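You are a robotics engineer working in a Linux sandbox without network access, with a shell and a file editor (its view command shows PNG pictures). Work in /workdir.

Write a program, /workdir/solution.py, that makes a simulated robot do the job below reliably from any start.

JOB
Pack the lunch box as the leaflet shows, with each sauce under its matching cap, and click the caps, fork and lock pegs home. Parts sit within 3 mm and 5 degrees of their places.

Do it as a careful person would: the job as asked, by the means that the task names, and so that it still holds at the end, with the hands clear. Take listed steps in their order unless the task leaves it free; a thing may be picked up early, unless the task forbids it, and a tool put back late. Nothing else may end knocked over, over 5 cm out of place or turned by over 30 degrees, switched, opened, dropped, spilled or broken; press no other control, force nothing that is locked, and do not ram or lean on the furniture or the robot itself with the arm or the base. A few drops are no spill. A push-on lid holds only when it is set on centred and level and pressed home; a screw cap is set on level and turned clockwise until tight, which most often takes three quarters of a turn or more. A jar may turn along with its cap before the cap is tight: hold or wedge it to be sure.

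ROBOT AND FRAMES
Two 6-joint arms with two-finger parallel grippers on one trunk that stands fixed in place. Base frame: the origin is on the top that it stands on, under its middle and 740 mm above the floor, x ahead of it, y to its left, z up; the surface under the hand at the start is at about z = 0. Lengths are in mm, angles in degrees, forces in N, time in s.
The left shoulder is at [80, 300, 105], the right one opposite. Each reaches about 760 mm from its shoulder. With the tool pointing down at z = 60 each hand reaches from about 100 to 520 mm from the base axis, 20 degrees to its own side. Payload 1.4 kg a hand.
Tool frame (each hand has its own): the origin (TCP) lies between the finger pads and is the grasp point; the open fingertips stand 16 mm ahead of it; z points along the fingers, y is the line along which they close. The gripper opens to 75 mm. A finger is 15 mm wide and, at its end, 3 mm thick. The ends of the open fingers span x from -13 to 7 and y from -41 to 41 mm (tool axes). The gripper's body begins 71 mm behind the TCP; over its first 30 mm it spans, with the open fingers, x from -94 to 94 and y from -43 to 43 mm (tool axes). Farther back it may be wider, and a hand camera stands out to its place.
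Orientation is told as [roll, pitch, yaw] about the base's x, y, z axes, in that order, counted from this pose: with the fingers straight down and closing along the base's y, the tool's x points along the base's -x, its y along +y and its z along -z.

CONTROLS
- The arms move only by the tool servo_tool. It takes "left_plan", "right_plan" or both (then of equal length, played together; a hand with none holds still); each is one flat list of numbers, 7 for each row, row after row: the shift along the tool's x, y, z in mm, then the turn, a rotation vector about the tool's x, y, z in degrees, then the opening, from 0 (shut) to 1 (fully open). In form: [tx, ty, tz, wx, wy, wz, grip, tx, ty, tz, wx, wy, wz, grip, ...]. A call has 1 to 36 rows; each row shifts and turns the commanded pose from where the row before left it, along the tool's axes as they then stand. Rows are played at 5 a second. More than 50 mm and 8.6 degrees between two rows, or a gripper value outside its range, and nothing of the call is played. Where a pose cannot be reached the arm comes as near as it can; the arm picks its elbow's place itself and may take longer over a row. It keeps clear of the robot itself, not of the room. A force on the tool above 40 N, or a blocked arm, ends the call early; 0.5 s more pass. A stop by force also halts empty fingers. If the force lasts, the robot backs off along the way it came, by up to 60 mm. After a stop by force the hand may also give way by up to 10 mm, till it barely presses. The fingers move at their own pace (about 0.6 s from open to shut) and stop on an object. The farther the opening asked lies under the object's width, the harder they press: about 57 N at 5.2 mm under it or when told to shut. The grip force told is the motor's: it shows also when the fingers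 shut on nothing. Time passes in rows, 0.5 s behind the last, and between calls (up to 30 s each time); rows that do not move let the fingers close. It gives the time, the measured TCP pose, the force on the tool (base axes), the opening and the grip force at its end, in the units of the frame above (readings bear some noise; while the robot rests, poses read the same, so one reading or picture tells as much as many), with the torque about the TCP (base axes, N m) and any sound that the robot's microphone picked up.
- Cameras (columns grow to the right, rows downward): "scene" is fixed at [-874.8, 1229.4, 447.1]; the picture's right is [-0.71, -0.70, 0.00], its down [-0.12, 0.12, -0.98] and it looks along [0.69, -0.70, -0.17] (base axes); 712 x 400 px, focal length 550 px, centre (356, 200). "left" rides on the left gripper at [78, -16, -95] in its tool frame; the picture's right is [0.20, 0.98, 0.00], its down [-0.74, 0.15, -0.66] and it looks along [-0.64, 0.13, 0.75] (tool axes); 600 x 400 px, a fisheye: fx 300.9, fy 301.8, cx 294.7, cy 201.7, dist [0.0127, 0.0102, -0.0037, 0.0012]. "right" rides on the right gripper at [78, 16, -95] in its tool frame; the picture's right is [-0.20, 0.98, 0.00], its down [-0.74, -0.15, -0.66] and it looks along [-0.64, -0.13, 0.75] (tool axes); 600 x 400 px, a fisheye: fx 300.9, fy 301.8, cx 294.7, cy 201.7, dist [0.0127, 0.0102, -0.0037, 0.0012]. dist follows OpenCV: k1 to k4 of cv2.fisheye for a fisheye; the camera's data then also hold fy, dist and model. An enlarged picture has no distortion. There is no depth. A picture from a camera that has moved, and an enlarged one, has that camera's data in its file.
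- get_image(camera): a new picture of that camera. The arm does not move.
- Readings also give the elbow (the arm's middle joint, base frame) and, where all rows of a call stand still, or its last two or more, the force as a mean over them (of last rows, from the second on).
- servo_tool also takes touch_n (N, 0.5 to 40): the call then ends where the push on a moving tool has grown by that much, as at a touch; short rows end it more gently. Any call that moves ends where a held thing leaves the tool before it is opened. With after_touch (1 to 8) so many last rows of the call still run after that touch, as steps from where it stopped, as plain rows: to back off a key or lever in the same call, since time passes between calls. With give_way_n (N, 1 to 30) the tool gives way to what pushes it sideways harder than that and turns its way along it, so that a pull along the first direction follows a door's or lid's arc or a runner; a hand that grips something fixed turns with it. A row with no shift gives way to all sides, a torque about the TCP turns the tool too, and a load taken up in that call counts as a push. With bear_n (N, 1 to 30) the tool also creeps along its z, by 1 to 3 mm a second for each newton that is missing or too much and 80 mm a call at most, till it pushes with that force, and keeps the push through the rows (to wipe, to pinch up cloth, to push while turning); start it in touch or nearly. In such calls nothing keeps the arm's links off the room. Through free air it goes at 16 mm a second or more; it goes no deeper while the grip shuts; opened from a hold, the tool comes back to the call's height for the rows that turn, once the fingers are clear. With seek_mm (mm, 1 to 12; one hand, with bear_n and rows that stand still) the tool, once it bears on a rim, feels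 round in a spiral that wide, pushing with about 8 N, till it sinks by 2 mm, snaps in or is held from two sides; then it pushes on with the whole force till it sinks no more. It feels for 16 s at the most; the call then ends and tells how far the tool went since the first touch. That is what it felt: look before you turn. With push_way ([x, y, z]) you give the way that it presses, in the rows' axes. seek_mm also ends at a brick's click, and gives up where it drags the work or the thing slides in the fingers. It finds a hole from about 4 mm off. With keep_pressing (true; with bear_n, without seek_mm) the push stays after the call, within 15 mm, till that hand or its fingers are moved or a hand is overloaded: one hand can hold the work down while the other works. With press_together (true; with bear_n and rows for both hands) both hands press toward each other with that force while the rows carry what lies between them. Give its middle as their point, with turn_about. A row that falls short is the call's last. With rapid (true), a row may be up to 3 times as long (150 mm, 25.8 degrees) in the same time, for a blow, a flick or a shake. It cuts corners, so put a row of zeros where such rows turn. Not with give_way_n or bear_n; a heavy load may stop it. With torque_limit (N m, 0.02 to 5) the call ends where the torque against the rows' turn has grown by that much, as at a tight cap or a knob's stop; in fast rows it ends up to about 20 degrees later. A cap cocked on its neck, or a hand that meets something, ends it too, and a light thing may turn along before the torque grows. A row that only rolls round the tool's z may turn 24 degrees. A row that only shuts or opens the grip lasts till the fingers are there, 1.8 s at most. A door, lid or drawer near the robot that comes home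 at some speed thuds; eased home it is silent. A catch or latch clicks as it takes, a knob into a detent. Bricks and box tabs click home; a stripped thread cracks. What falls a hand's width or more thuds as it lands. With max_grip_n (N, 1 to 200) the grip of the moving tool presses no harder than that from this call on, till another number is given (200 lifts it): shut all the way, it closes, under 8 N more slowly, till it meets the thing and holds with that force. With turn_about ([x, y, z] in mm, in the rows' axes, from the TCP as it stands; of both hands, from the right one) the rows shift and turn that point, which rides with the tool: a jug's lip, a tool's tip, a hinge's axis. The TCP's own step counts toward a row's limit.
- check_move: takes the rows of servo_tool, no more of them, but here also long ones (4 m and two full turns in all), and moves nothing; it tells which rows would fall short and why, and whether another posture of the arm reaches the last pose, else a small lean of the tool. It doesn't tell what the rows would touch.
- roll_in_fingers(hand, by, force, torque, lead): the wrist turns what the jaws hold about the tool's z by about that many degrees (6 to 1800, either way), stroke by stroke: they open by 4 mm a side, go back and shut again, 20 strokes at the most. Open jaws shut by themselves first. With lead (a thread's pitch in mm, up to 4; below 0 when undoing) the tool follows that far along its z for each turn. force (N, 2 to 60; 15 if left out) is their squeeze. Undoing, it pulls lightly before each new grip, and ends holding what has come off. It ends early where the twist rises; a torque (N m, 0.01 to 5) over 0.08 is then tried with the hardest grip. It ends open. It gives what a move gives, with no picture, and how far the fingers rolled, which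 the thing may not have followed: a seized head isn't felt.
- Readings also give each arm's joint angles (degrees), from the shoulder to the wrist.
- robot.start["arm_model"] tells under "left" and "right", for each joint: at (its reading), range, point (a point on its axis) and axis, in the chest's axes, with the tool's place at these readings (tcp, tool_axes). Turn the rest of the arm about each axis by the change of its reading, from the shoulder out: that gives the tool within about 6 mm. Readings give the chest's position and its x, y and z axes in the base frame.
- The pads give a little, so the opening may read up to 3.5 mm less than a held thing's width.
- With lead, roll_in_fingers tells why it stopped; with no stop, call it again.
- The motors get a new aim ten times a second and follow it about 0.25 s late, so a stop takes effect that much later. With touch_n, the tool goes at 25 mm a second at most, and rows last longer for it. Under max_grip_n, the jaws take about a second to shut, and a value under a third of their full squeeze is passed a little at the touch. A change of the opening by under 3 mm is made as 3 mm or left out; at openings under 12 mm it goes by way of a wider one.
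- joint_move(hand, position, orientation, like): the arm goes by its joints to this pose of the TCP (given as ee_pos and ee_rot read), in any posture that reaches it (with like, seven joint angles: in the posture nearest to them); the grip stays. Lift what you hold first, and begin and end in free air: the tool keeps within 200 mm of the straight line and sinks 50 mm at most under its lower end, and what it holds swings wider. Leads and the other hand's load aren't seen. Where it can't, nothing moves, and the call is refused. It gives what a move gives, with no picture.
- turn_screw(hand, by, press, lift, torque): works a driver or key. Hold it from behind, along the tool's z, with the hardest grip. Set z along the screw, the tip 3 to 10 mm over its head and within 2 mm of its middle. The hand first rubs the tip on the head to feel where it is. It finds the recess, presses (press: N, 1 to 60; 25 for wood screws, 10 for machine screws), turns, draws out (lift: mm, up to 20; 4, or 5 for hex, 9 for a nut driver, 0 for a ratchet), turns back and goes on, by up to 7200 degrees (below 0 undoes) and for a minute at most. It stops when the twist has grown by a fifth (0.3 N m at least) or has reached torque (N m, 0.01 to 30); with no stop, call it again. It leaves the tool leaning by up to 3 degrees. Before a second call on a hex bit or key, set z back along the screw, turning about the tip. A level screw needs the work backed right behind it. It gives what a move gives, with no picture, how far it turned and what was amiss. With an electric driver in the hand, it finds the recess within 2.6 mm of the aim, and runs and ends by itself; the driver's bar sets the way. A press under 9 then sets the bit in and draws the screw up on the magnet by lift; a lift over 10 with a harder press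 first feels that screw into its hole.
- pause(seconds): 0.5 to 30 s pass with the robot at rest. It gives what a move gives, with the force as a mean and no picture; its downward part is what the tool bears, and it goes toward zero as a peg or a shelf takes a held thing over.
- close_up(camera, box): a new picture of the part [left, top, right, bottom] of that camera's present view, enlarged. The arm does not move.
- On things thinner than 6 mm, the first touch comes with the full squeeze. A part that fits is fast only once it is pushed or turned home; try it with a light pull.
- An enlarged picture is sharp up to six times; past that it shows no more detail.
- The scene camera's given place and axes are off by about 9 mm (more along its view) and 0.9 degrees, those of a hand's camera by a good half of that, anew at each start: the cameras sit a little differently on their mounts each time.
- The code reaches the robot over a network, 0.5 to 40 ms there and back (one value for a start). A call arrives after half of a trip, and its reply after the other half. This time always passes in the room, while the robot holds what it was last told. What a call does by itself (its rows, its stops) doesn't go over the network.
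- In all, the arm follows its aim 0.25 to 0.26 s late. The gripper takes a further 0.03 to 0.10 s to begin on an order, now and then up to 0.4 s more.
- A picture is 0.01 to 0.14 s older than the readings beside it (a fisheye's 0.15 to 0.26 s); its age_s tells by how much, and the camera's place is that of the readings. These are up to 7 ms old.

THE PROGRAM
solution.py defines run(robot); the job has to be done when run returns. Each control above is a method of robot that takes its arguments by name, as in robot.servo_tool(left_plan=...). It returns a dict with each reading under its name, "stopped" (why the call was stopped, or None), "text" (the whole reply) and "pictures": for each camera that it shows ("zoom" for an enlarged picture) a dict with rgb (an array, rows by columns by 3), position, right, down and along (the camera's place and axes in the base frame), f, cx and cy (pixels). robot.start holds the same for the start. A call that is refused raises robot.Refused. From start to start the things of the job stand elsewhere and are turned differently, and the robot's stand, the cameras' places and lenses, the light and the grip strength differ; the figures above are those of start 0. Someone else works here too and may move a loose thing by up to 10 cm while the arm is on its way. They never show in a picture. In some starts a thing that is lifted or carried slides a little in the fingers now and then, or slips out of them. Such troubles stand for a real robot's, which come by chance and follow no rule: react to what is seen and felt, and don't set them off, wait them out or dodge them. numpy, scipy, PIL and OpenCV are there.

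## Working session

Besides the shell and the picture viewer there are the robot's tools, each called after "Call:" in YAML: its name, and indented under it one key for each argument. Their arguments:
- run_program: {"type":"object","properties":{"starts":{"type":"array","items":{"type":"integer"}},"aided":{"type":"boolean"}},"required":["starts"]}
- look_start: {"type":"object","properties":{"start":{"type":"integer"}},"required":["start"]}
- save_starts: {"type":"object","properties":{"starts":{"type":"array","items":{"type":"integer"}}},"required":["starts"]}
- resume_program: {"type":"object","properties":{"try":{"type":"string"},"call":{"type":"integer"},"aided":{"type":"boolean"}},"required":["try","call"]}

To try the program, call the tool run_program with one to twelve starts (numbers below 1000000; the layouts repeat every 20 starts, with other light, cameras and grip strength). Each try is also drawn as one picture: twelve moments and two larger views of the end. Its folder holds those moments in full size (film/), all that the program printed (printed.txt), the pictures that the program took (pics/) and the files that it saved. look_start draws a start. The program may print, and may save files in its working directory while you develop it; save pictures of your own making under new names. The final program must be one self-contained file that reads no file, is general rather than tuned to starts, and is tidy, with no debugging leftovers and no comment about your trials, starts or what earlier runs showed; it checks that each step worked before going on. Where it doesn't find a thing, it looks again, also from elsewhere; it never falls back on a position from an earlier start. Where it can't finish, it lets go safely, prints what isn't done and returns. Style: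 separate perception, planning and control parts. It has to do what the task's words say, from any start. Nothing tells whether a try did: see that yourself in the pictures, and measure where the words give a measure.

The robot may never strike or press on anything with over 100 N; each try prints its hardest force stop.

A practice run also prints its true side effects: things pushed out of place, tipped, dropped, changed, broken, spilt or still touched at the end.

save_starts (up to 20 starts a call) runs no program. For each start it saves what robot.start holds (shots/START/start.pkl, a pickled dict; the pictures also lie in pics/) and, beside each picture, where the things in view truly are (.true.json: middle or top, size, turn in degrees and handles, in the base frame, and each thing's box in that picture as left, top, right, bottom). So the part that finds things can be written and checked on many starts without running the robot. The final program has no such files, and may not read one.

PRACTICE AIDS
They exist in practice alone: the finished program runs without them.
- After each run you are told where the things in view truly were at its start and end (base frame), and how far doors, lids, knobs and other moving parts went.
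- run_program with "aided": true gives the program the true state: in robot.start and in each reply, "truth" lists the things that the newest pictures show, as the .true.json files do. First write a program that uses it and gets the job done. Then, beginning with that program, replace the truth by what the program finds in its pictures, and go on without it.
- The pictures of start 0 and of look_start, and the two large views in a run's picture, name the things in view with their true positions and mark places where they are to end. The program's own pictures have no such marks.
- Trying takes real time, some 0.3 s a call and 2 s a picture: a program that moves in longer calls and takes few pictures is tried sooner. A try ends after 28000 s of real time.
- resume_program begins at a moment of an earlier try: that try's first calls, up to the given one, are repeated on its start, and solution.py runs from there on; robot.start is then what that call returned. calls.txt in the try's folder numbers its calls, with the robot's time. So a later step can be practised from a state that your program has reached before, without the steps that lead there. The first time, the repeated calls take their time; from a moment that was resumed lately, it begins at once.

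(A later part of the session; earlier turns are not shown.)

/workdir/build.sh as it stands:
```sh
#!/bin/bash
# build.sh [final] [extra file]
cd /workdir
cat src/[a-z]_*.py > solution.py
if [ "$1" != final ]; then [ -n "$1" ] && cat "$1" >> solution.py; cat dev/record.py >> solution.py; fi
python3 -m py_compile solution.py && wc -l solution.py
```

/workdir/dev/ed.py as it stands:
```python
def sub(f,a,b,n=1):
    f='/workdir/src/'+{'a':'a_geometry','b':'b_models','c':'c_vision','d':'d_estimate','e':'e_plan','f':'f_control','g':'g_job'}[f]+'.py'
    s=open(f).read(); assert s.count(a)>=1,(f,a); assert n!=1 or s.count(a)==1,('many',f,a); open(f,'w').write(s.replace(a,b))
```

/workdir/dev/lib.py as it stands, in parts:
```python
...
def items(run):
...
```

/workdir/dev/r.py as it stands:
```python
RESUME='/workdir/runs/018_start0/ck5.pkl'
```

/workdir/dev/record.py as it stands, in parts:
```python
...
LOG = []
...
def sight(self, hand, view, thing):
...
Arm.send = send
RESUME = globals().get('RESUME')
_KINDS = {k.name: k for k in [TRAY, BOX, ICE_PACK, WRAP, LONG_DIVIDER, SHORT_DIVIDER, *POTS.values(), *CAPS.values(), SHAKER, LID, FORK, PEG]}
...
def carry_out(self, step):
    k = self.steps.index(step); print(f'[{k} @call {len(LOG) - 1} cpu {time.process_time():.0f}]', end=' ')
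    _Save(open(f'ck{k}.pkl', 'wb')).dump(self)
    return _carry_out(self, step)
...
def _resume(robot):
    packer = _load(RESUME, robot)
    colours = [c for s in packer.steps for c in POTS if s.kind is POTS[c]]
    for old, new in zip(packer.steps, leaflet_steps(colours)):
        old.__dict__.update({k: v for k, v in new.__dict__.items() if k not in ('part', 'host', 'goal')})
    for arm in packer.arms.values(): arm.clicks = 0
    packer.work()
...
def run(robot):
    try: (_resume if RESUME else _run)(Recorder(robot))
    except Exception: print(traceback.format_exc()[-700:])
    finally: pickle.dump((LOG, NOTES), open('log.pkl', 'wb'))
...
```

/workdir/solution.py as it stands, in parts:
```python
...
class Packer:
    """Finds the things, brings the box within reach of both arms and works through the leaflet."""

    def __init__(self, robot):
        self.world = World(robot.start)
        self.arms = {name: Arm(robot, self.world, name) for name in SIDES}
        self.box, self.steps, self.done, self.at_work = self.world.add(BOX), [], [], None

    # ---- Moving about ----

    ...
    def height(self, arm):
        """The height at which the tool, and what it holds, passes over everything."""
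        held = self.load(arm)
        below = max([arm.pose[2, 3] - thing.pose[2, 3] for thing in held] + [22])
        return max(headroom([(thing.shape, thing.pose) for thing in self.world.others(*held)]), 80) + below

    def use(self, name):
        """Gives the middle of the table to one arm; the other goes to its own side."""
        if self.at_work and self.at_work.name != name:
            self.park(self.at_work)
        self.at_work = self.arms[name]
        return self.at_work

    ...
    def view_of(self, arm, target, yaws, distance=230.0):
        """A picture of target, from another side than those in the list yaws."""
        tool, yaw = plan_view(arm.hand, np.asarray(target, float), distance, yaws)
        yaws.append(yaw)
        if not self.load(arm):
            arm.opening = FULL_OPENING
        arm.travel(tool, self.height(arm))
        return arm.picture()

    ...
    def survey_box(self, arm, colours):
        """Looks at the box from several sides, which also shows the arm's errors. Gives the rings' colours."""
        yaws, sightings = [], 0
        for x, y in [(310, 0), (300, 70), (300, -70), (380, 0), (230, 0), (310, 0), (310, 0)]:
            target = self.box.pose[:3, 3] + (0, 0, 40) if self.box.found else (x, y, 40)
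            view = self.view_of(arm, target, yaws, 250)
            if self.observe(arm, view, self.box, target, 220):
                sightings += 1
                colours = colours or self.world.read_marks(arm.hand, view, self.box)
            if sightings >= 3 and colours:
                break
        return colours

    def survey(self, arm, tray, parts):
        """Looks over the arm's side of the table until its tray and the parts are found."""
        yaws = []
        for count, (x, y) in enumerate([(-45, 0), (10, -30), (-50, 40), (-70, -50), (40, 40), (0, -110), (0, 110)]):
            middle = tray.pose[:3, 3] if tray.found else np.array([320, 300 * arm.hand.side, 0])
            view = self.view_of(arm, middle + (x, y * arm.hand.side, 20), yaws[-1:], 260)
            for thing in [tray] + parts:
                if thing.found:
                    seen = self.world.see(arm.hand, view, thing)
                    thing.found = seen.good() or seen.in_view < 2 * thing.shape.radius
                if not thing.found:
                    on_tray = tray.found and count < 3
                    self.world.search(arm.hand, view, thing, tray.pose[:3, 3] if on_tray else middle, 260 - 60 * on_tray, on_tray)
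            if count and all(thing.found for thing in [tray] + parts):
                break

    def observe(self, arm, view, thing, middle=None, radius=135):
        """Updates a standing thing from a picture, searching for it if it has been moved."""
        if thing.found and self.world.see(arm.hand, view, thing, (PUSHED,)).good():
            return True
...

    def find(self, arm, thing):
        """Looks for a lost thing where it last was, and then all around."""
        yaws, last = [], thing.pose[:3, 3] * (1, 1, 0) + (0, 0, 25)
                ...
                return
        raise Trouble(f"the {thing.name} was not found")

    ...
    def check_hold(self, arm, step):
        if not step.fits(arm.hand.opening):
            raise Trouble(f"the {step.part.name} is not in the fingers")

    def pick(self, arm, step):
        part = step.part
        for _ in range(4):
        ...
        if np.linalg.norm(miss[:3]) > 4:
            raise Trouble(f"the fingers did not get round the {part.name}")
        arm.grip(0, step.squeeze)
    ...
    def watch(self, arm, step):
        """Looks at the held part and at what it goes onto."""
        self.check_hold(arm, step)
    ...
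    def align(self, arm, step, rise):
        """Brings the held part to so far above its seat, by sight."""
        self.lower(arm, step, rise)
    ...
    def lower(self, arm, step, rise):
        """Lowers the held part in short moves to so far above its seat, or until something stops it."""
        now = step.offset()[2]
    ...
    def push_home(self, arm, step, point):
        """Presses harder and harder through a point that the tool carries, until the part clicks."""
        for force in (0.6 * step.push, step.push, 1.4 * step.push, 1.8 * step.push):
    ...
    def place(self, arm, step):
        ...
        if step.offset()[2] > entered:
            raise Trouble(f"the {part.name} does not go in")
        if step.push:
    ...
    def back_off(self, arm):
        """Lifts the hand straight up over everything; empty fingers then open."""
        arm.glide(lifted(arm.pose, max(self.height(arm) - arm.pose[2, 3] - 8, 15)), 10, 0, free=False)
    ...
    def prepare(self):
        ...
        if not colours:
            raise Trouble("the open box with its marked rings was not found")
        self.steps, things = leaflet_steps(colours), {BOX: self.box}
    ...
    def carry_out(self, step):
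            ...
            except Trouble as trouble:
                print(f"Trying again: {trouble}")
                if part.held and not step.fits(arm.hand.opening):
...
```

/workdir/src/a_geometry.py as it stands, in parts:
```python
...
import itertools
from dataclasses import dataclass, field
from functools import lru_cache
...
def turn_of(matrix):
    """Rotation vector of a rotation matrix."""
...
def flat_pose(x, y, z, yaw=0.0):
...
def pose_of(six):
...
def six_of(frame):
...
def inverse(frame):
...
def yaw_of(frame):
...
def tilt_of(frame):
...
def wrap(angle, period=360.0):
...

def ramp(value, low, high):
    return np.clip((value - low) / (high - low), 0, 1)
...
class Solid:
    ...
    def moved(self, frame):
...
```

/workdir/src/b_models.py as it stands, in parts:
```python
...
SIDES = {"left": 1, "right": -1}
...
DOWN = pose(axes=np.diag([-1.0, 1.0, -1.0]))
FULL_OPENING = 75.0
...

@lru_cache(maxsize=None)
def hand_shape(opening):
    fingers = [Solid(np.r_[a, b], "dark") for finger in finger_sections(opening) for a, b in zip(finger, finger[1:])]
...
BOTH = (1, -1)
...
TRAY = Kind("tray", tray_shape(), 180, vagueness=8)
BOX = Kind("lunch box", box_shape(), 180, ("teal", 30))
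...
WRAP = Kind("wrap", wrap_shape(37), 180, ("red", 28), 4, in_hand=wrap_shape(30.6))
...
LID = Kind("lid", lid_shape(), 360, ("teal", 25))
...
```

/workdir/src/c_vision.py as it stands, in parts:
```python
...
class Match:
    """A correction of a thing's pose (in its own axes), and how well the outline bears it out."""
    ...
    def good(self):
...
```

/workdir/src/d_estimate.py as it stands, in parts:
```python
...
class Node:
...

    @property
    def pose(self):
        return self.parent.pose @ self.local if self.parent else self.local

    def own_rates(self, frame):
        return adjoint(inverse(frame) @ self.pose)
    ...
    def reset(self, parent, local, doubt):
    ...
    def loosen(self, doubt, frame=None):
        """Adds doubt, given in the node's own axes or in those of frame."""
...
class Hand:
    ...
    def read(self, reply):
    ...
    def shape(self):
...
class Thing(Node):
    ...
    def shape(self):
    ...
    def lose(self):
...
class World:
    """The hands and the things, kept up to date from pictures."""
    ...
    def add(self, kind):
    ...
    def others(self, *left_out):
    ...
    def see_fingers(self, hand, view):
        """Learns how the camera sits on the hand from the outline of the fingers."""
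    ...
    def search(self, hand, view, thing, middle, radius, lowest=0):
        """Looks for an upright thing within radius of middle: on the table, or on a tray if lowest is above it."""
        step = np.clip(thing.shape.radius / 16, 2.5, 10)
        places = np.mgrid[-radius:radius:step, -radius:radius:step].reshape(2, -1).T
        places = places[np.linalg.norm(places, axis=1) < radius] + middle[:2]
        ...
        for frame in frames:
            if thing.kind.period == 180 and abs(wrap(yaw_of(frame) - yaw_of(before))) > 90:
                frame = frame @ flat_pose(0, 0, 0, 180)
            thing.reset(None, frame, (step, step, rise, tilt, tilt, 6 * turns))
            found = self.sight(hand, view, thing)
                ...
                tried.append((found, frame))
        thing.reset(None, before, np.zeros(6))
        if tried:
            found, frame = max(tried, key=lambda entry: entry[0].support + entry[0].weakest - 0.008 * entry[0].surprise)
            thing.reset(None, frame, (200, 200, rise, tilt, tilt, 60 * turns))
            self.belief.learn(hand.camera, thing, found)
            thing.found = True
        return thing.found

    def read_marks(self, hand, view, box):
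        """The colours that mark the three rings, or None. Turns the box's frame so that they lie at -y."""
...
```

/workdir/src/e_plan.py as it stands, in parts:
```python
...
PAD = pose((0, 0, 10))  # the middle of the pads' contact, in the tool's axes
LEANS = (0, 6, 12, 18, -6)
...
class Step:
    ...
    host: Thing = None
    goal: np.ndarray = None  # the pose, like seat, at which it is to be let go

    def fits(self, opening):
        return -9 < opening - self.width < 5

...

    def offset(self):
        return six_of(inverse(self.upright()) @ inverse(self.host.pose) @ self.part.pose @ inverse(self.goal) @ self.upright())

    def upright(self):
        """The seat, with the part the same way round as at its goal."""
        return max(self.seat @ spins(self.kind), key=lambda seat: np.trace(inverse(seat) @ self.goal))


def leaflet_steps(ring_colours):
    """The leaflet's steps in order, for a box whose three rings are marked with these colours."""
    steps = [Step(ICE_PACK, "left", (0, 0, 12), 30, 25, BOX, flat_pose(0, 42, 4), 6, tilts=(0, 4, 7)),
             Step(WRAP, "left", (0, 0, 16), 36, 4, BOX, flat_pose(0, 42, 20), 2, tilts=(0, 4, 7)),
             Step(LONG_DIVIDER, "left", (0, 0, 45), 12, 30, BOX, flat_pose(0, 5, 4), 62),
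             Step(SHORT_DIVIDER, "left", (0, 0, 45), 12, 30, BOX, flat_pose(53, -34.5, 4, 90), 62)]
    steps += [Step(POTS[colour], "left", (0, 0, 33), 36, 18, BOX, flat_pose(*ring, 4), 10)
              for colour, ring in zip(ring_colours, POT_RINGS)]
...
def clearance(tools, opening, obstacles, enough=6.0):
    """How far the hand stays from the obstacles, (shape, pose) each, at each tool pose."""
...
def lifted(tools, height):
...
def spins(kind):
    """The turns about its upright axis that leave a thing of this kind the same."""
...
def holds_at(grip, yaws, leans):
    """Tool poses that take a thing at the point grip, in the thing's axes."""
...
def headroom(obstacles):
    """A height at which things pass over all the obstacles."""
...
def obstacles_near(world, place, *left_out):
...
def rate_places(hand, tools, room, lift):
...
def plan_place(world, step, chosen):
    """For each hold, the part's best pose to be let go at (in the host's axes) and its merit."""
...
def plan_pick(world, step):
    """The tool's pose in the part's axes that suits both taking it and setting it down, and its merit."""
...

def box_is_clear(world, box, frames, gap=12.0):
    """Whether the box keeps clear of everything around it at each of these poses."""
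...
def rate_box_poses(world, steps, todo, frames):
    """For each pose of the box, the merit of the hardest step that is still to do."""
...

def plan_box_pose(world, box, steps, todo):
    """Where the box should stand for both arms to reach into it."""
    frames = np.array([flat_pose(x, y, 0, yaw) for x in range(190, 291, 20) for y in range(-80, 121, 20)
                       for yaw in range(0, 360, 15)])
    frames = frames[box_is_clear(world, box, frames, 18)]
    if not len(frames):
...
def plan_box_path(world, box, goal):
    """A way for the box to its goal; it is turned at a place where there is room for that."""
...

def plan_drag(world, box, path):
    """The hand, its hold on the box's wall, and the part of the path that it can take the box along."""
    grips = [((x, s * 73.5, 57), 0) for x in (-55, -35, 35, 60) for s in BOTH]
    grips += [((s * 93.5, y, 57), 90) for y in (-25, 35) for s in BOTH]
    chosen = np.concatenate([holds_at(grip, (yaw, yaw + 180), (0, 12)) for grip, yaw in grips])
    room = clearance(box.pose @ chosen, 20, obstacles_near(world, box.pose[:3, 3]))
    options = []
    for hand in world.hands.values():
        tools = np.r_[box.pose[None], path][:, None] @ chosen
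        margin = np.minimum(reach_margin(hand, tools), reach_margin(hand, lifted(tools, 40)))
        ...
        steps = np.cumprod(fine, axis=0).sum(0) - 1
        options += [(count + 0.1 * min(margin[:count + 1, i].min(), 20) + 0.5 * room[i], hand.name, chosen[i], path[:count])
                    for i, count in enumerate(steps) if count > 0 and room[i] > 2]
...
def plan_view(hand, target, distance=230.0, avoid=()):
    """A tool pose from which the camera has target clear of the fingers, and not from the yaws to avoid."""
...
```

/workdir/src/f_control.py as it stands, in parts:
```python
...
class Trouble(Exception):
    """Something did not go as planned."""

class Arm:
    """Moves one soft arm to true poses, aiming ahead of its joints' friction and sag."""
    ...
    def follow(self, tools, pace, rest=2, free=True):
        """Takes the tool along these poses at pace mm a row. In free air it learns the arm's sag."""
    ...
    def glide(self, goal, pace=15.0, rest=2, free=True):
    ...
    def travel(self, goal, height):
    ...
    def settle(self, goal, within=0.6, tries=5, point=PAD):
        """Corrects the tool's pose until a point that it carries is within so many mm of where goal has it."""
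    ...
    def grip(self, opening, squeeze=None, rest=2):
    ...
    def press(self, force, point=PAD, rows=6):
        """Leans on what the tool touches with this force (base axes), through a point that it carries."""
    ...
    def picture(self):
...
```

View /workdir/pics/m.png

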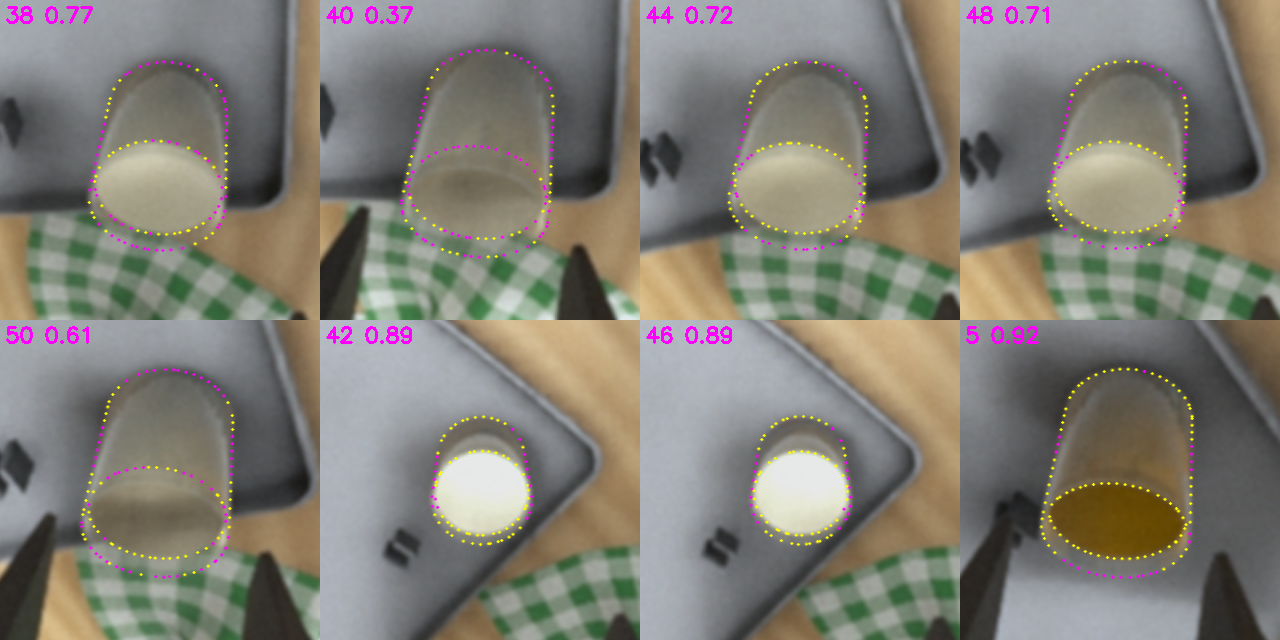

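```bash
cd /workdir/dev && export OMP_NUM_THREADS=1 && python3 - <<'E'
from ed import sub
# non-destructive search
sub('d','''        """Looks for an upright thing within radius of middle: on the table, or on a tray if lowest is above it."""
''','''        """Looks for an upright thing within radius of middle: on the table, or on a tray if lowest is above it."""
        known = thing.parent, thing.local, thing.found, self.belief.spread.copy()
''')
sub('d','''        thing.reset(None, before, np.zeros(6))
        if tried:
''','''        thing.parent, thing.local, thing.found, self.belief.spread = known
        if tried:
''')
sub('d','''            thing.found = True
        return thing.found
''','''            thing.found = True
        return bool(tried)
''')
sub('e','''    def offset(self):
        return six_of(inverse(self.upright()) @ inverse(self.host.pose) @ self.part.pose @ inverse(self.goal) @ self.upright())

    def upright(self):
        """The seat, with the part the same way round as at its goal."""
        return max(self.seat @ spins(self.kind), key=lambda seat: np.trace(inverse(seat) @ self.goal))
''','''    def offset(self):
        """How the part is shifted and turned from its goal, in the host's axes."""
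        there = inverse(self.host.pose) @ self.part.pose
        return np.r_[there[:3, 3] - self.goal[:3, 3], turn_of(there[:3, :3] @ self.goal[:3, :3].T)]

    def nearest_seat(self):
        """The seat, with the part the same way round as it is now."""
        there = inverse(self.host.pose) @ self.part.pose
        return max(self.seat @ spins(self.kind), key=lambda seat: np.trace(inverse(seat) @ there))

    def error(self):
        """How far the part is beside and above its seat, and how far it is turned or tilted."""
        miss = six_of(inverse(self.host.pose @ self.nearest_seat()) @ self.part.pose)
        return np.linalg.norm(miss[:2]), miss[2], np.linalg.norm(miss[3:6 if self.kind.period else 5])
''')
sub('e','''    goal: np.ndarray = None  # the pose, like seat, at which it is to be let go
''','''    goal: np.ndarray = None  # the pose, like seat, at which it is to be let go
    origin: np.ndarray = None  # the pose at which it was taken
    clicked: bool = False
''')
sub('e','''def plan_drag(world, box, path):
    """The hand, its hold on the box's wall, and the part of the path that it can take the box along."""
    grips = [((x, s * 73.5, 57), 0) for x in (-55, -35, 35, 60) for s in BOTH]
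    grips += [((s * 93.5, y, 57), 90) for y in (-25, 35) for s in BOTH]
    chosen = np.concatenate([holds_at(grip, (yaw, yaw + 180), (0, 12)) for grip, yaw in grips])
    room = clearance(box.pose @ chosen, 20, obstacles_near(world, box.pose[:3, 3]))
    options = []
    for hand in world.hands.values():
''','''def plan_drag(world, hands, box, path, closed):
    """The hand, its hold on the box's wall or ear, its opening, and the part of the path that it can go."""
    grips = [((x, s * 73.5, 57), 0) for x in (-55, -35, 35, 60) for s in BOTH]
    grips += [((s * 93.5, y, 57), 90) for y in (-25, 35) for s in BOTH]
    grips, opening = ([((0, s * 91, 61), 90) for s in BOTH], 46) if closed else (grips, 24)
    chosen = np.concatenate([holds_at(grip, (yaw, yaw + 180), (0, 12)) for grip, yaw in grips])
    room = clearance(box.pose @ chosen, opening - 4, obstacles_near(world, box.pose[:3, 3]))
    options = []
    for hand in hands:
''')
sub('e','hand.name, chosen[i], path[:count])','hand.name, chosen[i], opening, path[:count])')
sub('e','''def plan_box_pose(world, box, steps, todo):
    """Where the box should stand for both arms to reach into it."""
''','''def plan_box_pose(world, box, steps, todo):
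    """Where the box should stand for both arms to reach into it."""
    if rate_box_poses(world, steps, todo, box.pose[None])[0] > 0.9:
        return box.pose
''')
sub('e','''def box_is_clear(''','''def plan_tamp(world, step):
    """The tool's pose, in the part's axes, at which the shut fingertips touch the middle of its top."""
    chosen = holds_at((*step.grip[:2], step.top + 6), range(0, 360, 15), LEANS)
    tools = step.part.pose @ chosen
    room = clearance(tools, 0, obstacles_near(world, step.part.pose[:3, 3], step.part))
    return chosen[(rate_places(world.hands[step.hand], tools, room, 45) - 0.5 * np.abs(chosen[:, 2, 0])).argmax()]


def box_is_clear(''')
sub('e','''    def fits(self, opening):''','''    @property
    def top(self):
        return self.kind.shape.height

    def fits(self, opening):''')
sub('a','from dataclasses import dataclass, field','from dataclasses import dataclass')
sub('b','@lru_cache(maxsize=None)\ndef hand_shape','@lru_cache(maxsize=64)\ndef hand_shape')
E
cat > /workdir/src/g_job.py <<'E'


# ======================================================================================
# The job
# ======================================================================================

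NUDGED = (0.7, 0.7, 0, 0, 0, 0.4)  # doubt that the box gains when something is put into it
PUSHED = (6, 6, 0.3, 0.3, 0.3, 4)  # doubt about a standing thing that is not quite where it was
GRIPPED = (1, 0.5, 1, 0.7, 1.5, 0.7)  # doubt about a part in the fingers, in the tool's axes
CARRIED = (0.3, 0.1, 0.3, 0.2, 0.5, 0.2)
SLID = (3, 0.7, 7, 1.5, 4, 1.5)
SEATED = (1, 1, 1, 1, 1, 1)  # doubt about a part that was let go in its seat
UNSEATED = (4, 4, 4, 5, 5, 4)


class Packer:
    """Finds the things, brings the box within reach of both arms and works through the leaflet."""

    def __init__(self, robot):
        self.world = World(robot.start)
        self.arms = {name: Arm(robot, self.world, name) for name in SIDES}
        self.box, self.berth = self.world.add(BOX), None
        self.steps, self.done, self.at_work = [], [], None

    # ---- Moving about ----

    def load(self, arm):
        return [thing for thing in self.world.others() if thing.parent is arm.hand.tool]

    def height(self, arm):
        """The height at which the tool, and what it holds, passes over everything."""
        below = max([arm.pose[2, 3] - thing.pose[2, 3] for thing in self.load(arm)] + [22])
        return max(headroom([(thing.shape, thing.pose) for thing in self.world.others() if not thing.held]), 80) + below

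    def use(self, name):
        """Gives the middle of the table to one arm; the other goes to its own side."""
        if self.at_work and self.at_work.name != name:
            self.park(self.at_work)
        self.at_work = self.arms[name]
        return self.at_work

    def park(self, arm):
        arm.travel(flat_pose(240, 310 * arm.hand.side, 155) @ DOWN, self.height(arm))

    def back_off(self, arm):
        """Lifts the hand straight up over everything; empty fingers then open."""
        arm.glide(lifted(arm.pose, max(self.height(arm) - arm.pose[2, 3] - 8, 15)), 10, 0, free=False)
        if not self.load(arm):
            arm.opening = FULL_OPENING
        arm.glide(lifted(arm.pose, 8), 10, 3)

    def view_of(self, arm, target, yaws, distance=230.0):
        """A picture of target, from another side than those in the list yaws."""
        tool, yaw = plan_view(arm.hand, np.asarray(target, float), distance, yaws)
        yaws.append(yaw)
        if not self.load(arm):
            arm.opening = FULL_OPENING
        arm.travel(tool, self.height(arm))
        return arm.picture()

    # ---- Finding things ----

    def calibrate(self, arm):
        self.park(arm)
        for opening in (FULL_OPENING, 42, 14):
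            arm.grip(opening, rest=3)
            self.world.see_fingers(arm.hand, arm.picture())

    def survey_box(self, arm, colours):
        """Looks at the box from several sides, which also shows the arm's errors. Gives the rings' colours."""
        yaws, sightings = [], 0
        for x, y in [(310, 0), (300, 70), (300, -70), (380, 0), (230, 0), (310, 0), (310, 0)]:
            target = self.box.pose[:3, 3] + (0, 0, 40) if self.box.found else (x, y, 40)
            view = self.view_of(arm, target, yaws, 250)
            if self.observe(arm, view, self.box, target, 220):
                sightings += 1
                colours = colours or self.world.read_marks(arm.hand, view, self.box)
            if sightings >= 3 and colours:
                break
        return colours

    def survey(self, arm, tray, parts):
        """Looks over the arm's side of the table until its tray and the parts are found."""
        yaws = []
        for count, (x, y) in enumerate([(-45, 0), (10, -30), (-50, 40), (-70, -50), (40, 40), (0, -110), (0, 110)]):
            middle = tray.pose[:3, 3] if tray.found else np.array([320, 300 * arm.hand.side, 0])
            view = self.view_of(arm, middle + (x, y * arm.hand.side, 20), yaws[-1:], 260)
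            for thing in [tray] + parts:
                if thing.found:
                    seen = self.world.see(arm.hand, view, thing)
                    thing.found = seen.good() or seen.in_view < 2 * thing.shape.radius
                if not thing.found:
                    on_tray = tray.found and count < 3
                    self.world.search(arm.hand, view, thing, tray.pose[:3, 3] if on_tray else middle, 260 - 60 * on_tray, on_tray)
            if count and all(thing.found for thing in [tray] + parts):
                break

    def observe(self, arm, view, thing, middle=None, radius=135):
        """Updates a standing thing from a picture, searching for it if it has been moved."""
        if thing.found and self.world.see(arm.hand, view, thing, (PUSHED,)).good():
            return True
        return self.world.search(arm.hand, view, thing, thing.pose[:3, 3] if middle is None else middle, radius)

    def find(self, arm, thing):
        """Looks for a lost thing where it last was, and then all around."""
        yaws, last = [], thing.pose[:3, 3] * (1, 1, 0) + (0, 0, 25)
        around = [(x, y * arm.hand.side, 25) for y in (300, 130, -20, 430) for x in (250, 380)]
        for target in ([last, last] if last[:2].any() else []) + around:
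            if self.observe(arm, self.view_of(arm, target, yaws[-1:]), thing, target, 200):
                return
        thing.lose()
        raise Stuck(f"the {thing.name} was not found")

    # ---- Bringing the box within reach ----

    def bring_box(self):
        """Slides the box to where the steps that are left can be done, unless it stands there."""
        if self.berth is not None and not apart(self.berth, self.box.pose, 14, 7):
            return
        goal = plan_box_pose(self.world, self.box, self.steps, self.steps[len(self.done):])
        hands = [arm.hand for arm in self.arms.values() if not self.load(arm)]
        closed = any(step.kind is LID for step in self.done)
        for _ in range(7):
            if not apart(goal, self.box.pose, 14, 7):
                break
            plan = plan_drag(self.world, hands, self.box, plan_box_path(self.world, self.box, goal), closed)
            if plan is None:
                break
            self.drag(self.use(plan[0]), *plan[1:])
        self.berth = self.box.pose

    def drag(self, arm, hold, opening, path):
        """Pinches the box and slides it along the path."""
        box = self.box
        if not self.approach(arm, box, hold, opening):
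            return self.find(arm, box)
        arm.grip(0, 40)
        start = box.pose
        hold = inverse(start) @ arm.pose
        try:
            arm.follow(lifted(np.r_[start[None], path] @ hold, 4), 14, 1, free=False)
            arm.glide(path[-1] @ hold, 6, 2, free=False)
            arm.glide(arm.pose, rest=1, free=False)
        finally:
            arm.grip(opening)
            there = arm.pose @ inverse(hold)
            box.reset(None, flat_pose(*there[:2, 3], 0, yaw_of(there)), (5, 5, 0.2, 0.1, 0.1, 3))
        self.back_off(arm)
        if not self.observe(arm, arm.picture(), box):
            self.find(arm, box)

    # ---- Taking a part ----

    def approach(self, arm, thing, hold, opening):
        """Brings the fingers to a hold on a thing, looking on the way. False if it is not where it was."""
        planned = thing.pose
        arm.opening = FULL_OPENING
        arm.travel(lifted(planned @ hold, 45), self.height(arm))
        if not self.observe(arm, arm.picture(), thing):
            self.find(arm, thing)
        if apart(planned, thing.pose, 15, 10):
            return False
        arm.opening = opening
        arm.glide(lifted(thing.pose @ hold, 24), 10, 3)
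        self.observe(arm, arm.picture(), thing)
        if apart(planned, thing.pose, 15, 10):
            return False
        arm.settle(lifted(thing.pose @ hold, 20), 1.0)
        arm.glide(lifted(thing.pose @ hold, 5), 8, 1)
        arm.glide(thing.pose @ hold, 4, 1, free=opening > 0)
        if opening > 0:
            arm.settle(thing.pose @ hold, 0.8, 3)
        return True

    def check_hold(self, arm, step):
        if not step.fits(arm.hand.opening):
            raise Trouble(f"the {step.part.name} is not in the fingers")

    def pick(self, arm, step):
        part = step.part
        if not part.found:
            self.find(arm, part)
        hold, rating = plan_pick(self.world, step)
        if not self.approach(arm, part, hold, step.width + 12):
            raise Trouble(f"the {part.name} is not where it was")
        miss = six_of(inverse(hold @ PAD) @ inverse(part.pose) @ arm.pose @ PAD)
        if np.linalg.norm(miss[:3]) > 4:
            raise Trouble(f"the fingers did not get round the {part.name}")
        arm.grip(0, step.squeeze)
        step.origin, step.clicked = part.pose, False
        part.reset(arm.hand.tool, inverse(hold @ PAD @ pose_of(miss * (1, 0, 1, 0, 1, 0)) @ inverse(PAD)), np.zeros(6))
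        part.loosen(GRIPPED, arm.pose @ PAD)
        self.check_hold(arm, step)
        arm.glide(lifted(arm.pose, 25), 8, 0, free=False)
        self.check_hold(arm, step)

    # ---- Putting it in ----

    def watch(self, arm, step):
        """Looks at the held part and at what it goes onto."""
        self.check_hold(arm, step)
        view, part, before = arm.picture(), step.part, self.box.pose
        part.loosen(CARRIED, arm.pose @ PAD)
        self.world.see(arm.hand, view, part, (SLID, arm.pose @ PAD))
        seen = self.world.see(arm.hand, view, self.box, (PUSHED,))
        if step.host is not self.box:
            seen = max(seen, self.world.see(arm.hand, view, step.host), key=Match.good)
        if not seen.good() and seen.in_view > 80 and not self.observe(arm, view, self.box):
            self.back_off(arm)
            self.find(arm, self.box)
            raise Trouble("the box was out of sight")
        if apart(before, self.box.pose, 8, 5):
            raise Trouble("the box is not where it was")

    def align(self, arm, step, rise):
        """Brings the held part to so far above its seat, by sight."""
        self.lower(arm, step, rise)
        for _ in range(3):
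            arm.grip(0, rest=2)
            self.watch(arm, step)
            if np.linalg.norm(step.offset()[:2]) < 0.8 and np.abs(step.offset()[3:5]).max() < 1.2:
                return
            arm.settle(step.tool(rise), 0.6, 4, step.part.local)

    def lower(self, arm, step, rise):
        """Lowers the held part in short moves to so far above its seat, or until something stops it."""
        now = step.offset()[2]
        for aim in np.linspace(now, rise, int(abs(now - rise) / 9) + 2)[1:]:
            arm.glide(step.tool(aim), 5, 1, free=aim > step.guide + 1)
            if step.offset()[2] - aim > 4:
                break

    def push_home(self, arm, step, point):
        """Presses harder and harder through a point that the tool carries, until the part clicks."""
        for share in (0.6, 1.0, 1.4, 1.8):
            if not arm.clicks:
                arm.press(np.array([0, 0, -share * step.push]), point)
        step.clicked = arm.clicks > 0

    def place(self, arm, step):
        part = step.part
        step.goal = plan_place(self.world, step, inverse(part.local)[None])[0][0]
        clear = headroom(obstacles_near(self.world, step.tool(0)[:3, 3], part)) - (step.host.pose @ step.seat)[2, 3]
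        arm.travel(step.tool(clear), self.height(arm))
        self.watch(arm, step)
        arm.settle(step.tool(clear - 6), 1.0, point=part.local)
        self.align(arm, step, step.guide + 4)
        arm.clicks = 0
        self.lower(arm, step, -2)
        self.box.loosen(NUDGED)
        entered = max(step.guide - 3.5, 2.5) if not step.push else step.guide - 0.5
        if step.offset()[2] > entered:
            self.watch(arm, step)
        if step.offset()[2] > entered:
            raise Trouble(f"the {part.name} does not go in")
        if step.push:
            self.push_home(arm, step, part.local)
        arm.glide(arm.pose, rest=1, free=False)
        arm.grip(step.width + 6)
        part.reset(step.host, step.nearest_seat(), np.multiply(SEATED, (1, 1, 1, 1, 1, bool(step.kind.period))))
        self.back_off(arm)

    def tamp(self, arm, step):
        """Presses on the part's top with shut fingertips."""
        hold = plan_tamp(self.world, step)
        if not self.approach(arm, step.part, hold, 0):
            raise Trouble(f"the {step.part.name} is not where it was")
        arm.clicks, tips = 0, pose((0, 0, 16))
        if step.push:
            self.push_home(arm, step, tips)
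        else:
            arm.press(np.array([0, 0, -5.0]), tips)
        step.part.loosen(np.multiply(SEATED, (1, 1, 3, 2, 2, 0)))
        self.box.loosen(NUDGED)
        self.back_off(arm)

    def inspect(self, arm, step):
        """Looks at a part that was let go, from other sides if need be. False if it is not seen there."""
        yaws, view = [yaw_of(arm.pose @ DOWN)], arm.picture()
        for _ in range(3):
            self.observe(arm, view, self.box)
            if self.world.see(arm.hand, view, step.part, (UNSEATED,)).good():
                return True
            view = self.view_of(arm, step.part.pose[:3, 3] + (0, 0, step.top), yaws, 190)
        return False

    def is_home(self, arm, step):
        """Whether the part sits in its place; if it stands proud or has not clicked, it is pressed first."""
        for attempt in range(3):
            if not self.inspect(arm, step):
                step.part.lose()
                return False
            beside, above, turned = step.error()
            if beside < 2.6 and above < 2.6 and turned < 4.5 and (step.clicked or not step.push or attempt == 2):
                return True
            if beside > 3 or step.kind is WRAP or attempt == 2:
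                return False
            self.tamp(arm, step)

    # ---- The whole ----

    def prepare(self):
        colours = None
        for arm in self.arms.values():
            self.calibrate(arm)
        for name in SIDES:
            colours = self.survey_box(self.use(name), colours)
        if not colours:
            raise Stuck("the open box with its marked rings was not found")
        self.steps, things = leaflet_steps(colours), {BOX: self.box}
        for step in self.steps:
            step.part, step.host = self.world.add(step.kind), things[step.onto]
            things[step.kind] = step.part
        for name in reversed(SIDES):
            parts = sorted((step.part for step in self.steps if step.hand == name), key=lambda part: -part.shape.radius)
            self.survey(self.use(name), self.world.add(TRAY), parts)

    def carry_out(self, step):
        part = step.part
        for _ in range(8):
            try:
                self.bring_box()
                arm = self.use(step.hand)
                if not part.held:
                    self.pick(arm, step)
                self.place(arm, step)
                if self.is_home(arm, step):
                    return
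                print(f"Trying again: the {part.name} does not sit right")
            except Trouble as trouble:
                print(f"Trying again: {trouble}")
                if part.held and not step.fits(self.arms[step.hand].hand.opening):
                    part.lose()
                self.back_off(self.at_work)
        raise Stuck(f"the {part.name} could not be put in its place")

    def work(self):
        for step in self.steps[len(self.done):]:
            self.carry_out(step)
            self.done.append(step)
        self.park(self.at_work)

    def pack(self):
        self.prepare()
        self.work()


def run(robot):
    Packer(robot).pack()
E
python3 - <<'E'
from ed import sub
sub('f','''class Arm:''','''class Stuck(Exception):
    """The job cannot go on."""


class Arm:''')
sub('a','''def ramp(''','''def apart(one, other, distance, angle):
    """Whether two poses differ by more than this distance or this turn about the upright."""
    return np.linalg.norm(one[:3, 3] - other[:3, 3]) > distance or abs(wrap(yaw_of(one) - yaw_of(other))) > angle


def ramp(''')
sub('d','''            if thing.kind.period == 180 and abs(wrap(yaw_of(frame) - yaw_of(before))) > 90:
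                frame = frame @ flat_pose(0, 0, 0, 180)
''','''            turned = yaw_of(before) - yaw_of(frame)
            frame = frame @ flat_pose(0, 0, 0, turned - wrap(turned, thing.kind.period) if turns else turned)
''')
s=open('record.py').read()
s=s.replace('''    for old, new in zip(packer.steps, leaflet_steps(colours)):
        old.__dict__.update({k: v for k, v in new.__dict__.items() if k not in ('part', 'host', 'goal')})''','''    for old, new in zip(packer.steps, leaflet_steps(colours)):
        old.__dict__.update({k: v for k, v in new.__dict__.items() if k not in ('part', 'host', 'goal', 'origin', 'clicked')})
    packer.__dict__.setdefault('berth', packer.box.pose)''')
s=s.replace('''RESUME = globals().get('RESUME')''','''VERBOSE = globals().get('VERBOSE', 1)
SEEN = {}
_see = World.see
def see(self, hand, view, thing, shaken=None):
    SEEN[thing.name] = m = _see(self, hand, view, thing, shaken); return m
World.see = see
def after(cls, name, text, level=1):
    f = getattr(cls, name)
    def g(self, *a, **k):
        r = f(self, *a, **k)
        if VERBOSE >= level: print(text(self, r, *a, **k), end='')
        return r
    setattr(cls, name, g)
def _n(v): return '[' + ' '.join(f'{x:.1f}' for x in np.ravel(v)) + ']'
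def _s(t): m = SEEN.get(t.name); return f'{m.support:.2f}/{m.length:.0f}' if m else '-'
def _extra(arm): return [l for l in arm.reply['text'].split('\\n') if not l.startswith(('left', 'right', 'time_s', 'chest'))] or ''
after(Packer, 'pick', lambda s, r, arm, step: f"{step.part.name} {_s(step.part)} yaw {yaw_of(arm.pose @ DOWN):.0f} lean {tilt_of(arm.pose @ DOWN):.0f} w {arm.hand.opening} F {arm.reply[arm.name + '_finger_force']}\\n")
after(Packer, 'watch', lambda s, r, arm, step: f"  see@{len(LOG) - 1} {_s(step.part)} {_s(s.box)} {_s(step.host)} chg {_n(SEEN[step.part.name].change)} off {_n(step.offset())}\\n", 2)
after(Packer, 'lower', lambda s, r, arm, step, rise: f"  down@{len(LOG) - 1} {_n(step.offset())} F {arm.reply[arm.name + '_force']} {_extra(arm)}\\n" if rise < 0 else '')
after(Arm, 'press', lambda s, r, force, *a: f"  press@{len(LOG) - 1} {-force[2]:.0f} z {s.pose[2, 3]:.1f} F {s.reply[s.name + '_force']} {_extra(s)}\\n")
after(Packer, 'inspect', lambda s, r, arm, step: f"  set@{len(LOG) - 1} {_s(step.part)} {_n(step.error())}\\n")
after(Packer, 'drag', lambda s, r, arm, *a: f"drag {arm.name} -> {_n(s.box.pose[:2, 3])} {yaw_of(s.box.pose):.0f}\\n")
after(Packer, 'prepare', lambda s, r: f"missing {[t.name for t in s.world.things if not t.found]} box {_n(s.box.pose[:2, 3])} {yaw_of(s.box.pose):.0f}\\n")
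RESUME = globals().get('RESUME')''')
s=s.replace("print(f'[{k} @call {len(LOG) - 1} cpu {time.process_time():.0f}]', end=' ')","print(f'[{k}@{len(LOG) - 1}]', end=' ')")
s=s.replace("traceback.format_exc()[-700:]","traceback.format_exc()[-400:]")
open('record.py','w').write(s)
E
cd .. && echo "VERBOSE=2" > dev/r.py && ./build.sh dev/r.py
```

```text
1816 solution.py
```

Call:
run_program:
  starts: [1]
  aided: true

```text
start 1: the program ran to its end; ended at 630 s after 355 calls; force stops 0; side effects: lunch ketchup cap is still touched; lunch case is still touched; picture: runs/020_start1/film.png
truly, at the start (base frame, mm): lunch box middle [381.0, 51.0, 33.0], turned -82.0 degrees; ice pack middle [417.0, 387.0, 12.0], turned -90.0 degrees; rolled lettuce wrap middle [347.0, 387.0, 20.0], turned -90.0 degrees; long divider middle [287.0, 375.0, 31.0], turned -90.0 degrees; short divider middle [287.0, 240.0, 30.0], turned -90.0 degrees; ketchup pot middle [232.0, 370.0, 26.0], turned -90.0 degrees; mustard pot middle [232.0, 300.0, 26.0], turned -90.0 degrees; mayo pot middle [232.0, 440.0, 27.0], turned -90.0 degrees; mini shaker middle [230.0, 230.0, 29.0], turned -90.0 degrees; lunch box lid middle [354.0, -250.0, 20.0], turned -96.0 degrees; red pot cap middle [278.0, -388.0, 10.0], turned -96.0 degrees; yellow pot cap middle [413.0, -402.0, 10.0], turned -96.0 degrees; white pot cap middle [345.0, -395.0, 10.0], turned -96.0 degrees; lunch fork middle [231.0, -228.0, 17.0], turned -96.0 degrees; lock peg middle [417.0, 240.0, 19.0], turned -90.0 degrees; lock peg middle [352.0, 240.0, 19.0], turned -90.0 degrees
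truly, at the end (base frame, mm): lunch box middle [264.0, 17.0, 33.0], turned -165.0 degrees; ice pack middle [275.0, -24.0, 12.0], turned 15.0 degrees; rolled lettuce wrap middle [275.0, -23.0, 36.0], turned 15.0 degrees; long divider middle [264.0, 12.0, 30.0], turned -165.0 degrees; short divider middle [204.0, 36.0, 30.0], turned -75.0 degrees; ketchup pot middle [319.0, 68.0, 26.0], turned 84.0 degrees; mustard pot middle [276.0, 58.0, 26.0], turned 60.0 degrees; mayo pot middle [231.0, 46.0, 26.0], turned -56.0 degrees; mini shaker middle [230.0, 230.0, 29.0], turned -90.0 degrees; lunch box lid middle [354.0, -250.0, 20.0], turned -96.0 degrees; red pot cap middle [319.0, 68.0, 47.0], turned -41.0 degrees; yellow pot cap middle [413.0, -402.0, 10.0], turned -96.0 degrees; lock peg middle [417.0, 240.0, 19.0], turned -90.0 degrees; lock peg middle [352.0, 240.0, 19.0], turned -90.0 degrees; first lunch tray middle [325.0, 335.0, 10.0], turned -90.0 degrees; lunch box leaflet middle [605.0, 45.0, 133.0], turned -90.0 degrees
 off [3.3 4.7 77.1 1.4 -0.9 -0.6]
  see@200 1.00/101 0.98/570 0.98/570 chg [-0.1 -0.0 0.1 -0.1 0.2 -0.1] off [1.3 0.1 65.4 -0.2 -0.2 -0.1]
  see@203 1.00/103 0.98/574 0.98/574 chg [-0.0 0.0 0.0 -0.0 0.0 -0.0] off [-0.1 0.1 64.9 -0.2 0.1 0.1]
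  down@211 [-0.2 0.7 1.0 0.2 0.1 0.2] F [-0.6, -0.8, 3.8] 
  set@216 0.90/183 [0.8 -0.4 1.0]
[4@216] ketchup pot 0.94/113 yaw 45 lean 0 w 35.0 F 16.2
  see@232 0.86/84 0.99/470 0.99/470 chg [0.0 -0.2 0.3 -0.3 -0.2 -0.0] off [3.5 2.7 77.7 0.2 -0.3 0.2]
  see@243 0.94/91 0.96/257 0.96/257 chg [-0.0 0.1 -0.0 0.1 0.0 0.0] off [0.2 -0.7 14.2 0.0 -0.0 0.1]
  down@245 [-0.4 0.4 -0.2 0.0 -0.0 0.1] F [-0.6, -0.9, 3.8] 
  set@250 0.95/92 [0.7 0.4 0.4]
[5@250] mustard pot 0.77/95 yaw 45 lean 2 w 35.4 F 14.8
  see@263 0.66/73 0.97/539 0.97/539 chg [-0.6 0.0 1.4 -0.2 1.0 -0.1] off [1.4 1.1 76.4 0.4 0.4 0.0]
  see@274 0.59/64 1.00/388 1.00/388 chg [0.1 0.0 0.2 0.3 -0.1 0.0] off [0.2 -1.4 12.0 -0.0 -0.2 0.2]
  see@278 0.62/65 1.00/398 1.00/398 chg [-0.0 -0.0 0.1 0.2 0.0 0.0] off [-0.4 -0.3 13.5 0.3 -0.1 0.2]
  down@280 [-0.2 -0.0 0.0 0.1 -0.1 -0.0] F [0.1, -0.2, 2.8] 
  set@285 0.94/112 [1.3 -0.0 2.9]
[6@285] mayo pot 0.68/83 yaw 0 lean 19 w 35.0 F 15.5
  see@300 0.82/78 1.00/398 1.00/398 chg [1.9 -0.5 1.0 -0.8 -0.1 -0.2] off [-2.2 2.1 76.3 0.7 0.0 -0.2]
  see@311 0.77/67 0.96/268 0.96/268 chg [-0.2 0.4 0.1 0.4 0.1 -0.1] off [-0.8 0.7 15.0 -0.4 0.0 0.3]
  see@317 0.88/74 0.97/258 0.97/258 chg [-0.3 0.1 0.1 0.1 0.3 -0.0] off [-0.2 0.7 14.0 -0.2 -0.3 -0.0]
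  down@319 [-2.5 0.4 6.0 -0.1 0.8 -0.2] F [0.8, 0.7, 7.9] 
  set@324 0.89/75 [0.7 -0.5 0.4]
[7@324] red cap 0.95/122 yaw -30 lean 14 w 40.5 F 13.9
  see@340 0.98/103 0.99/328 0.99/91 chg [0.4 -0.1 1.3 0.3 0.6 -0.0] off [-0.1 -0.1 44.9 0.4 -0.4 -0.1]
  see@348 1.00/105 1.00/309 0.97/23 chg [-0.0 -0.0 -0.0 -0.1 0.1 0.1] off [-0.1 -0.3 15.2 -0.2 0.1 -0.1]
  down@350 [0.0 0.2 0.7 0.0 -0.1 0.0] F [0.4, 0.7, 4.1] 
  press@351 9 z 55.2 F [0.6, -0.7, 8.7] 
  press@352 15 z 46.8 F [0.2, 1.2, 12.8] ['heard: snap']
  press@353 21 z 42.1 F [-0.8, -0.2, 19.4] 
  press@354 27 z 29.8 F [-1.7, 0.4, 22.5] 
^^^^^^^^^^^^^^^^^^^^^^^^^^^^^^^^^^^
  File "solution.py", line 1743, in call
    r = getattr(self._r, name)(**kw); self._log(name, kw, r); return r
    return self._answer()
           ~~~~~~~~~~~~^^
Refused: row 1 steps farther than a row can; nothing moved
```

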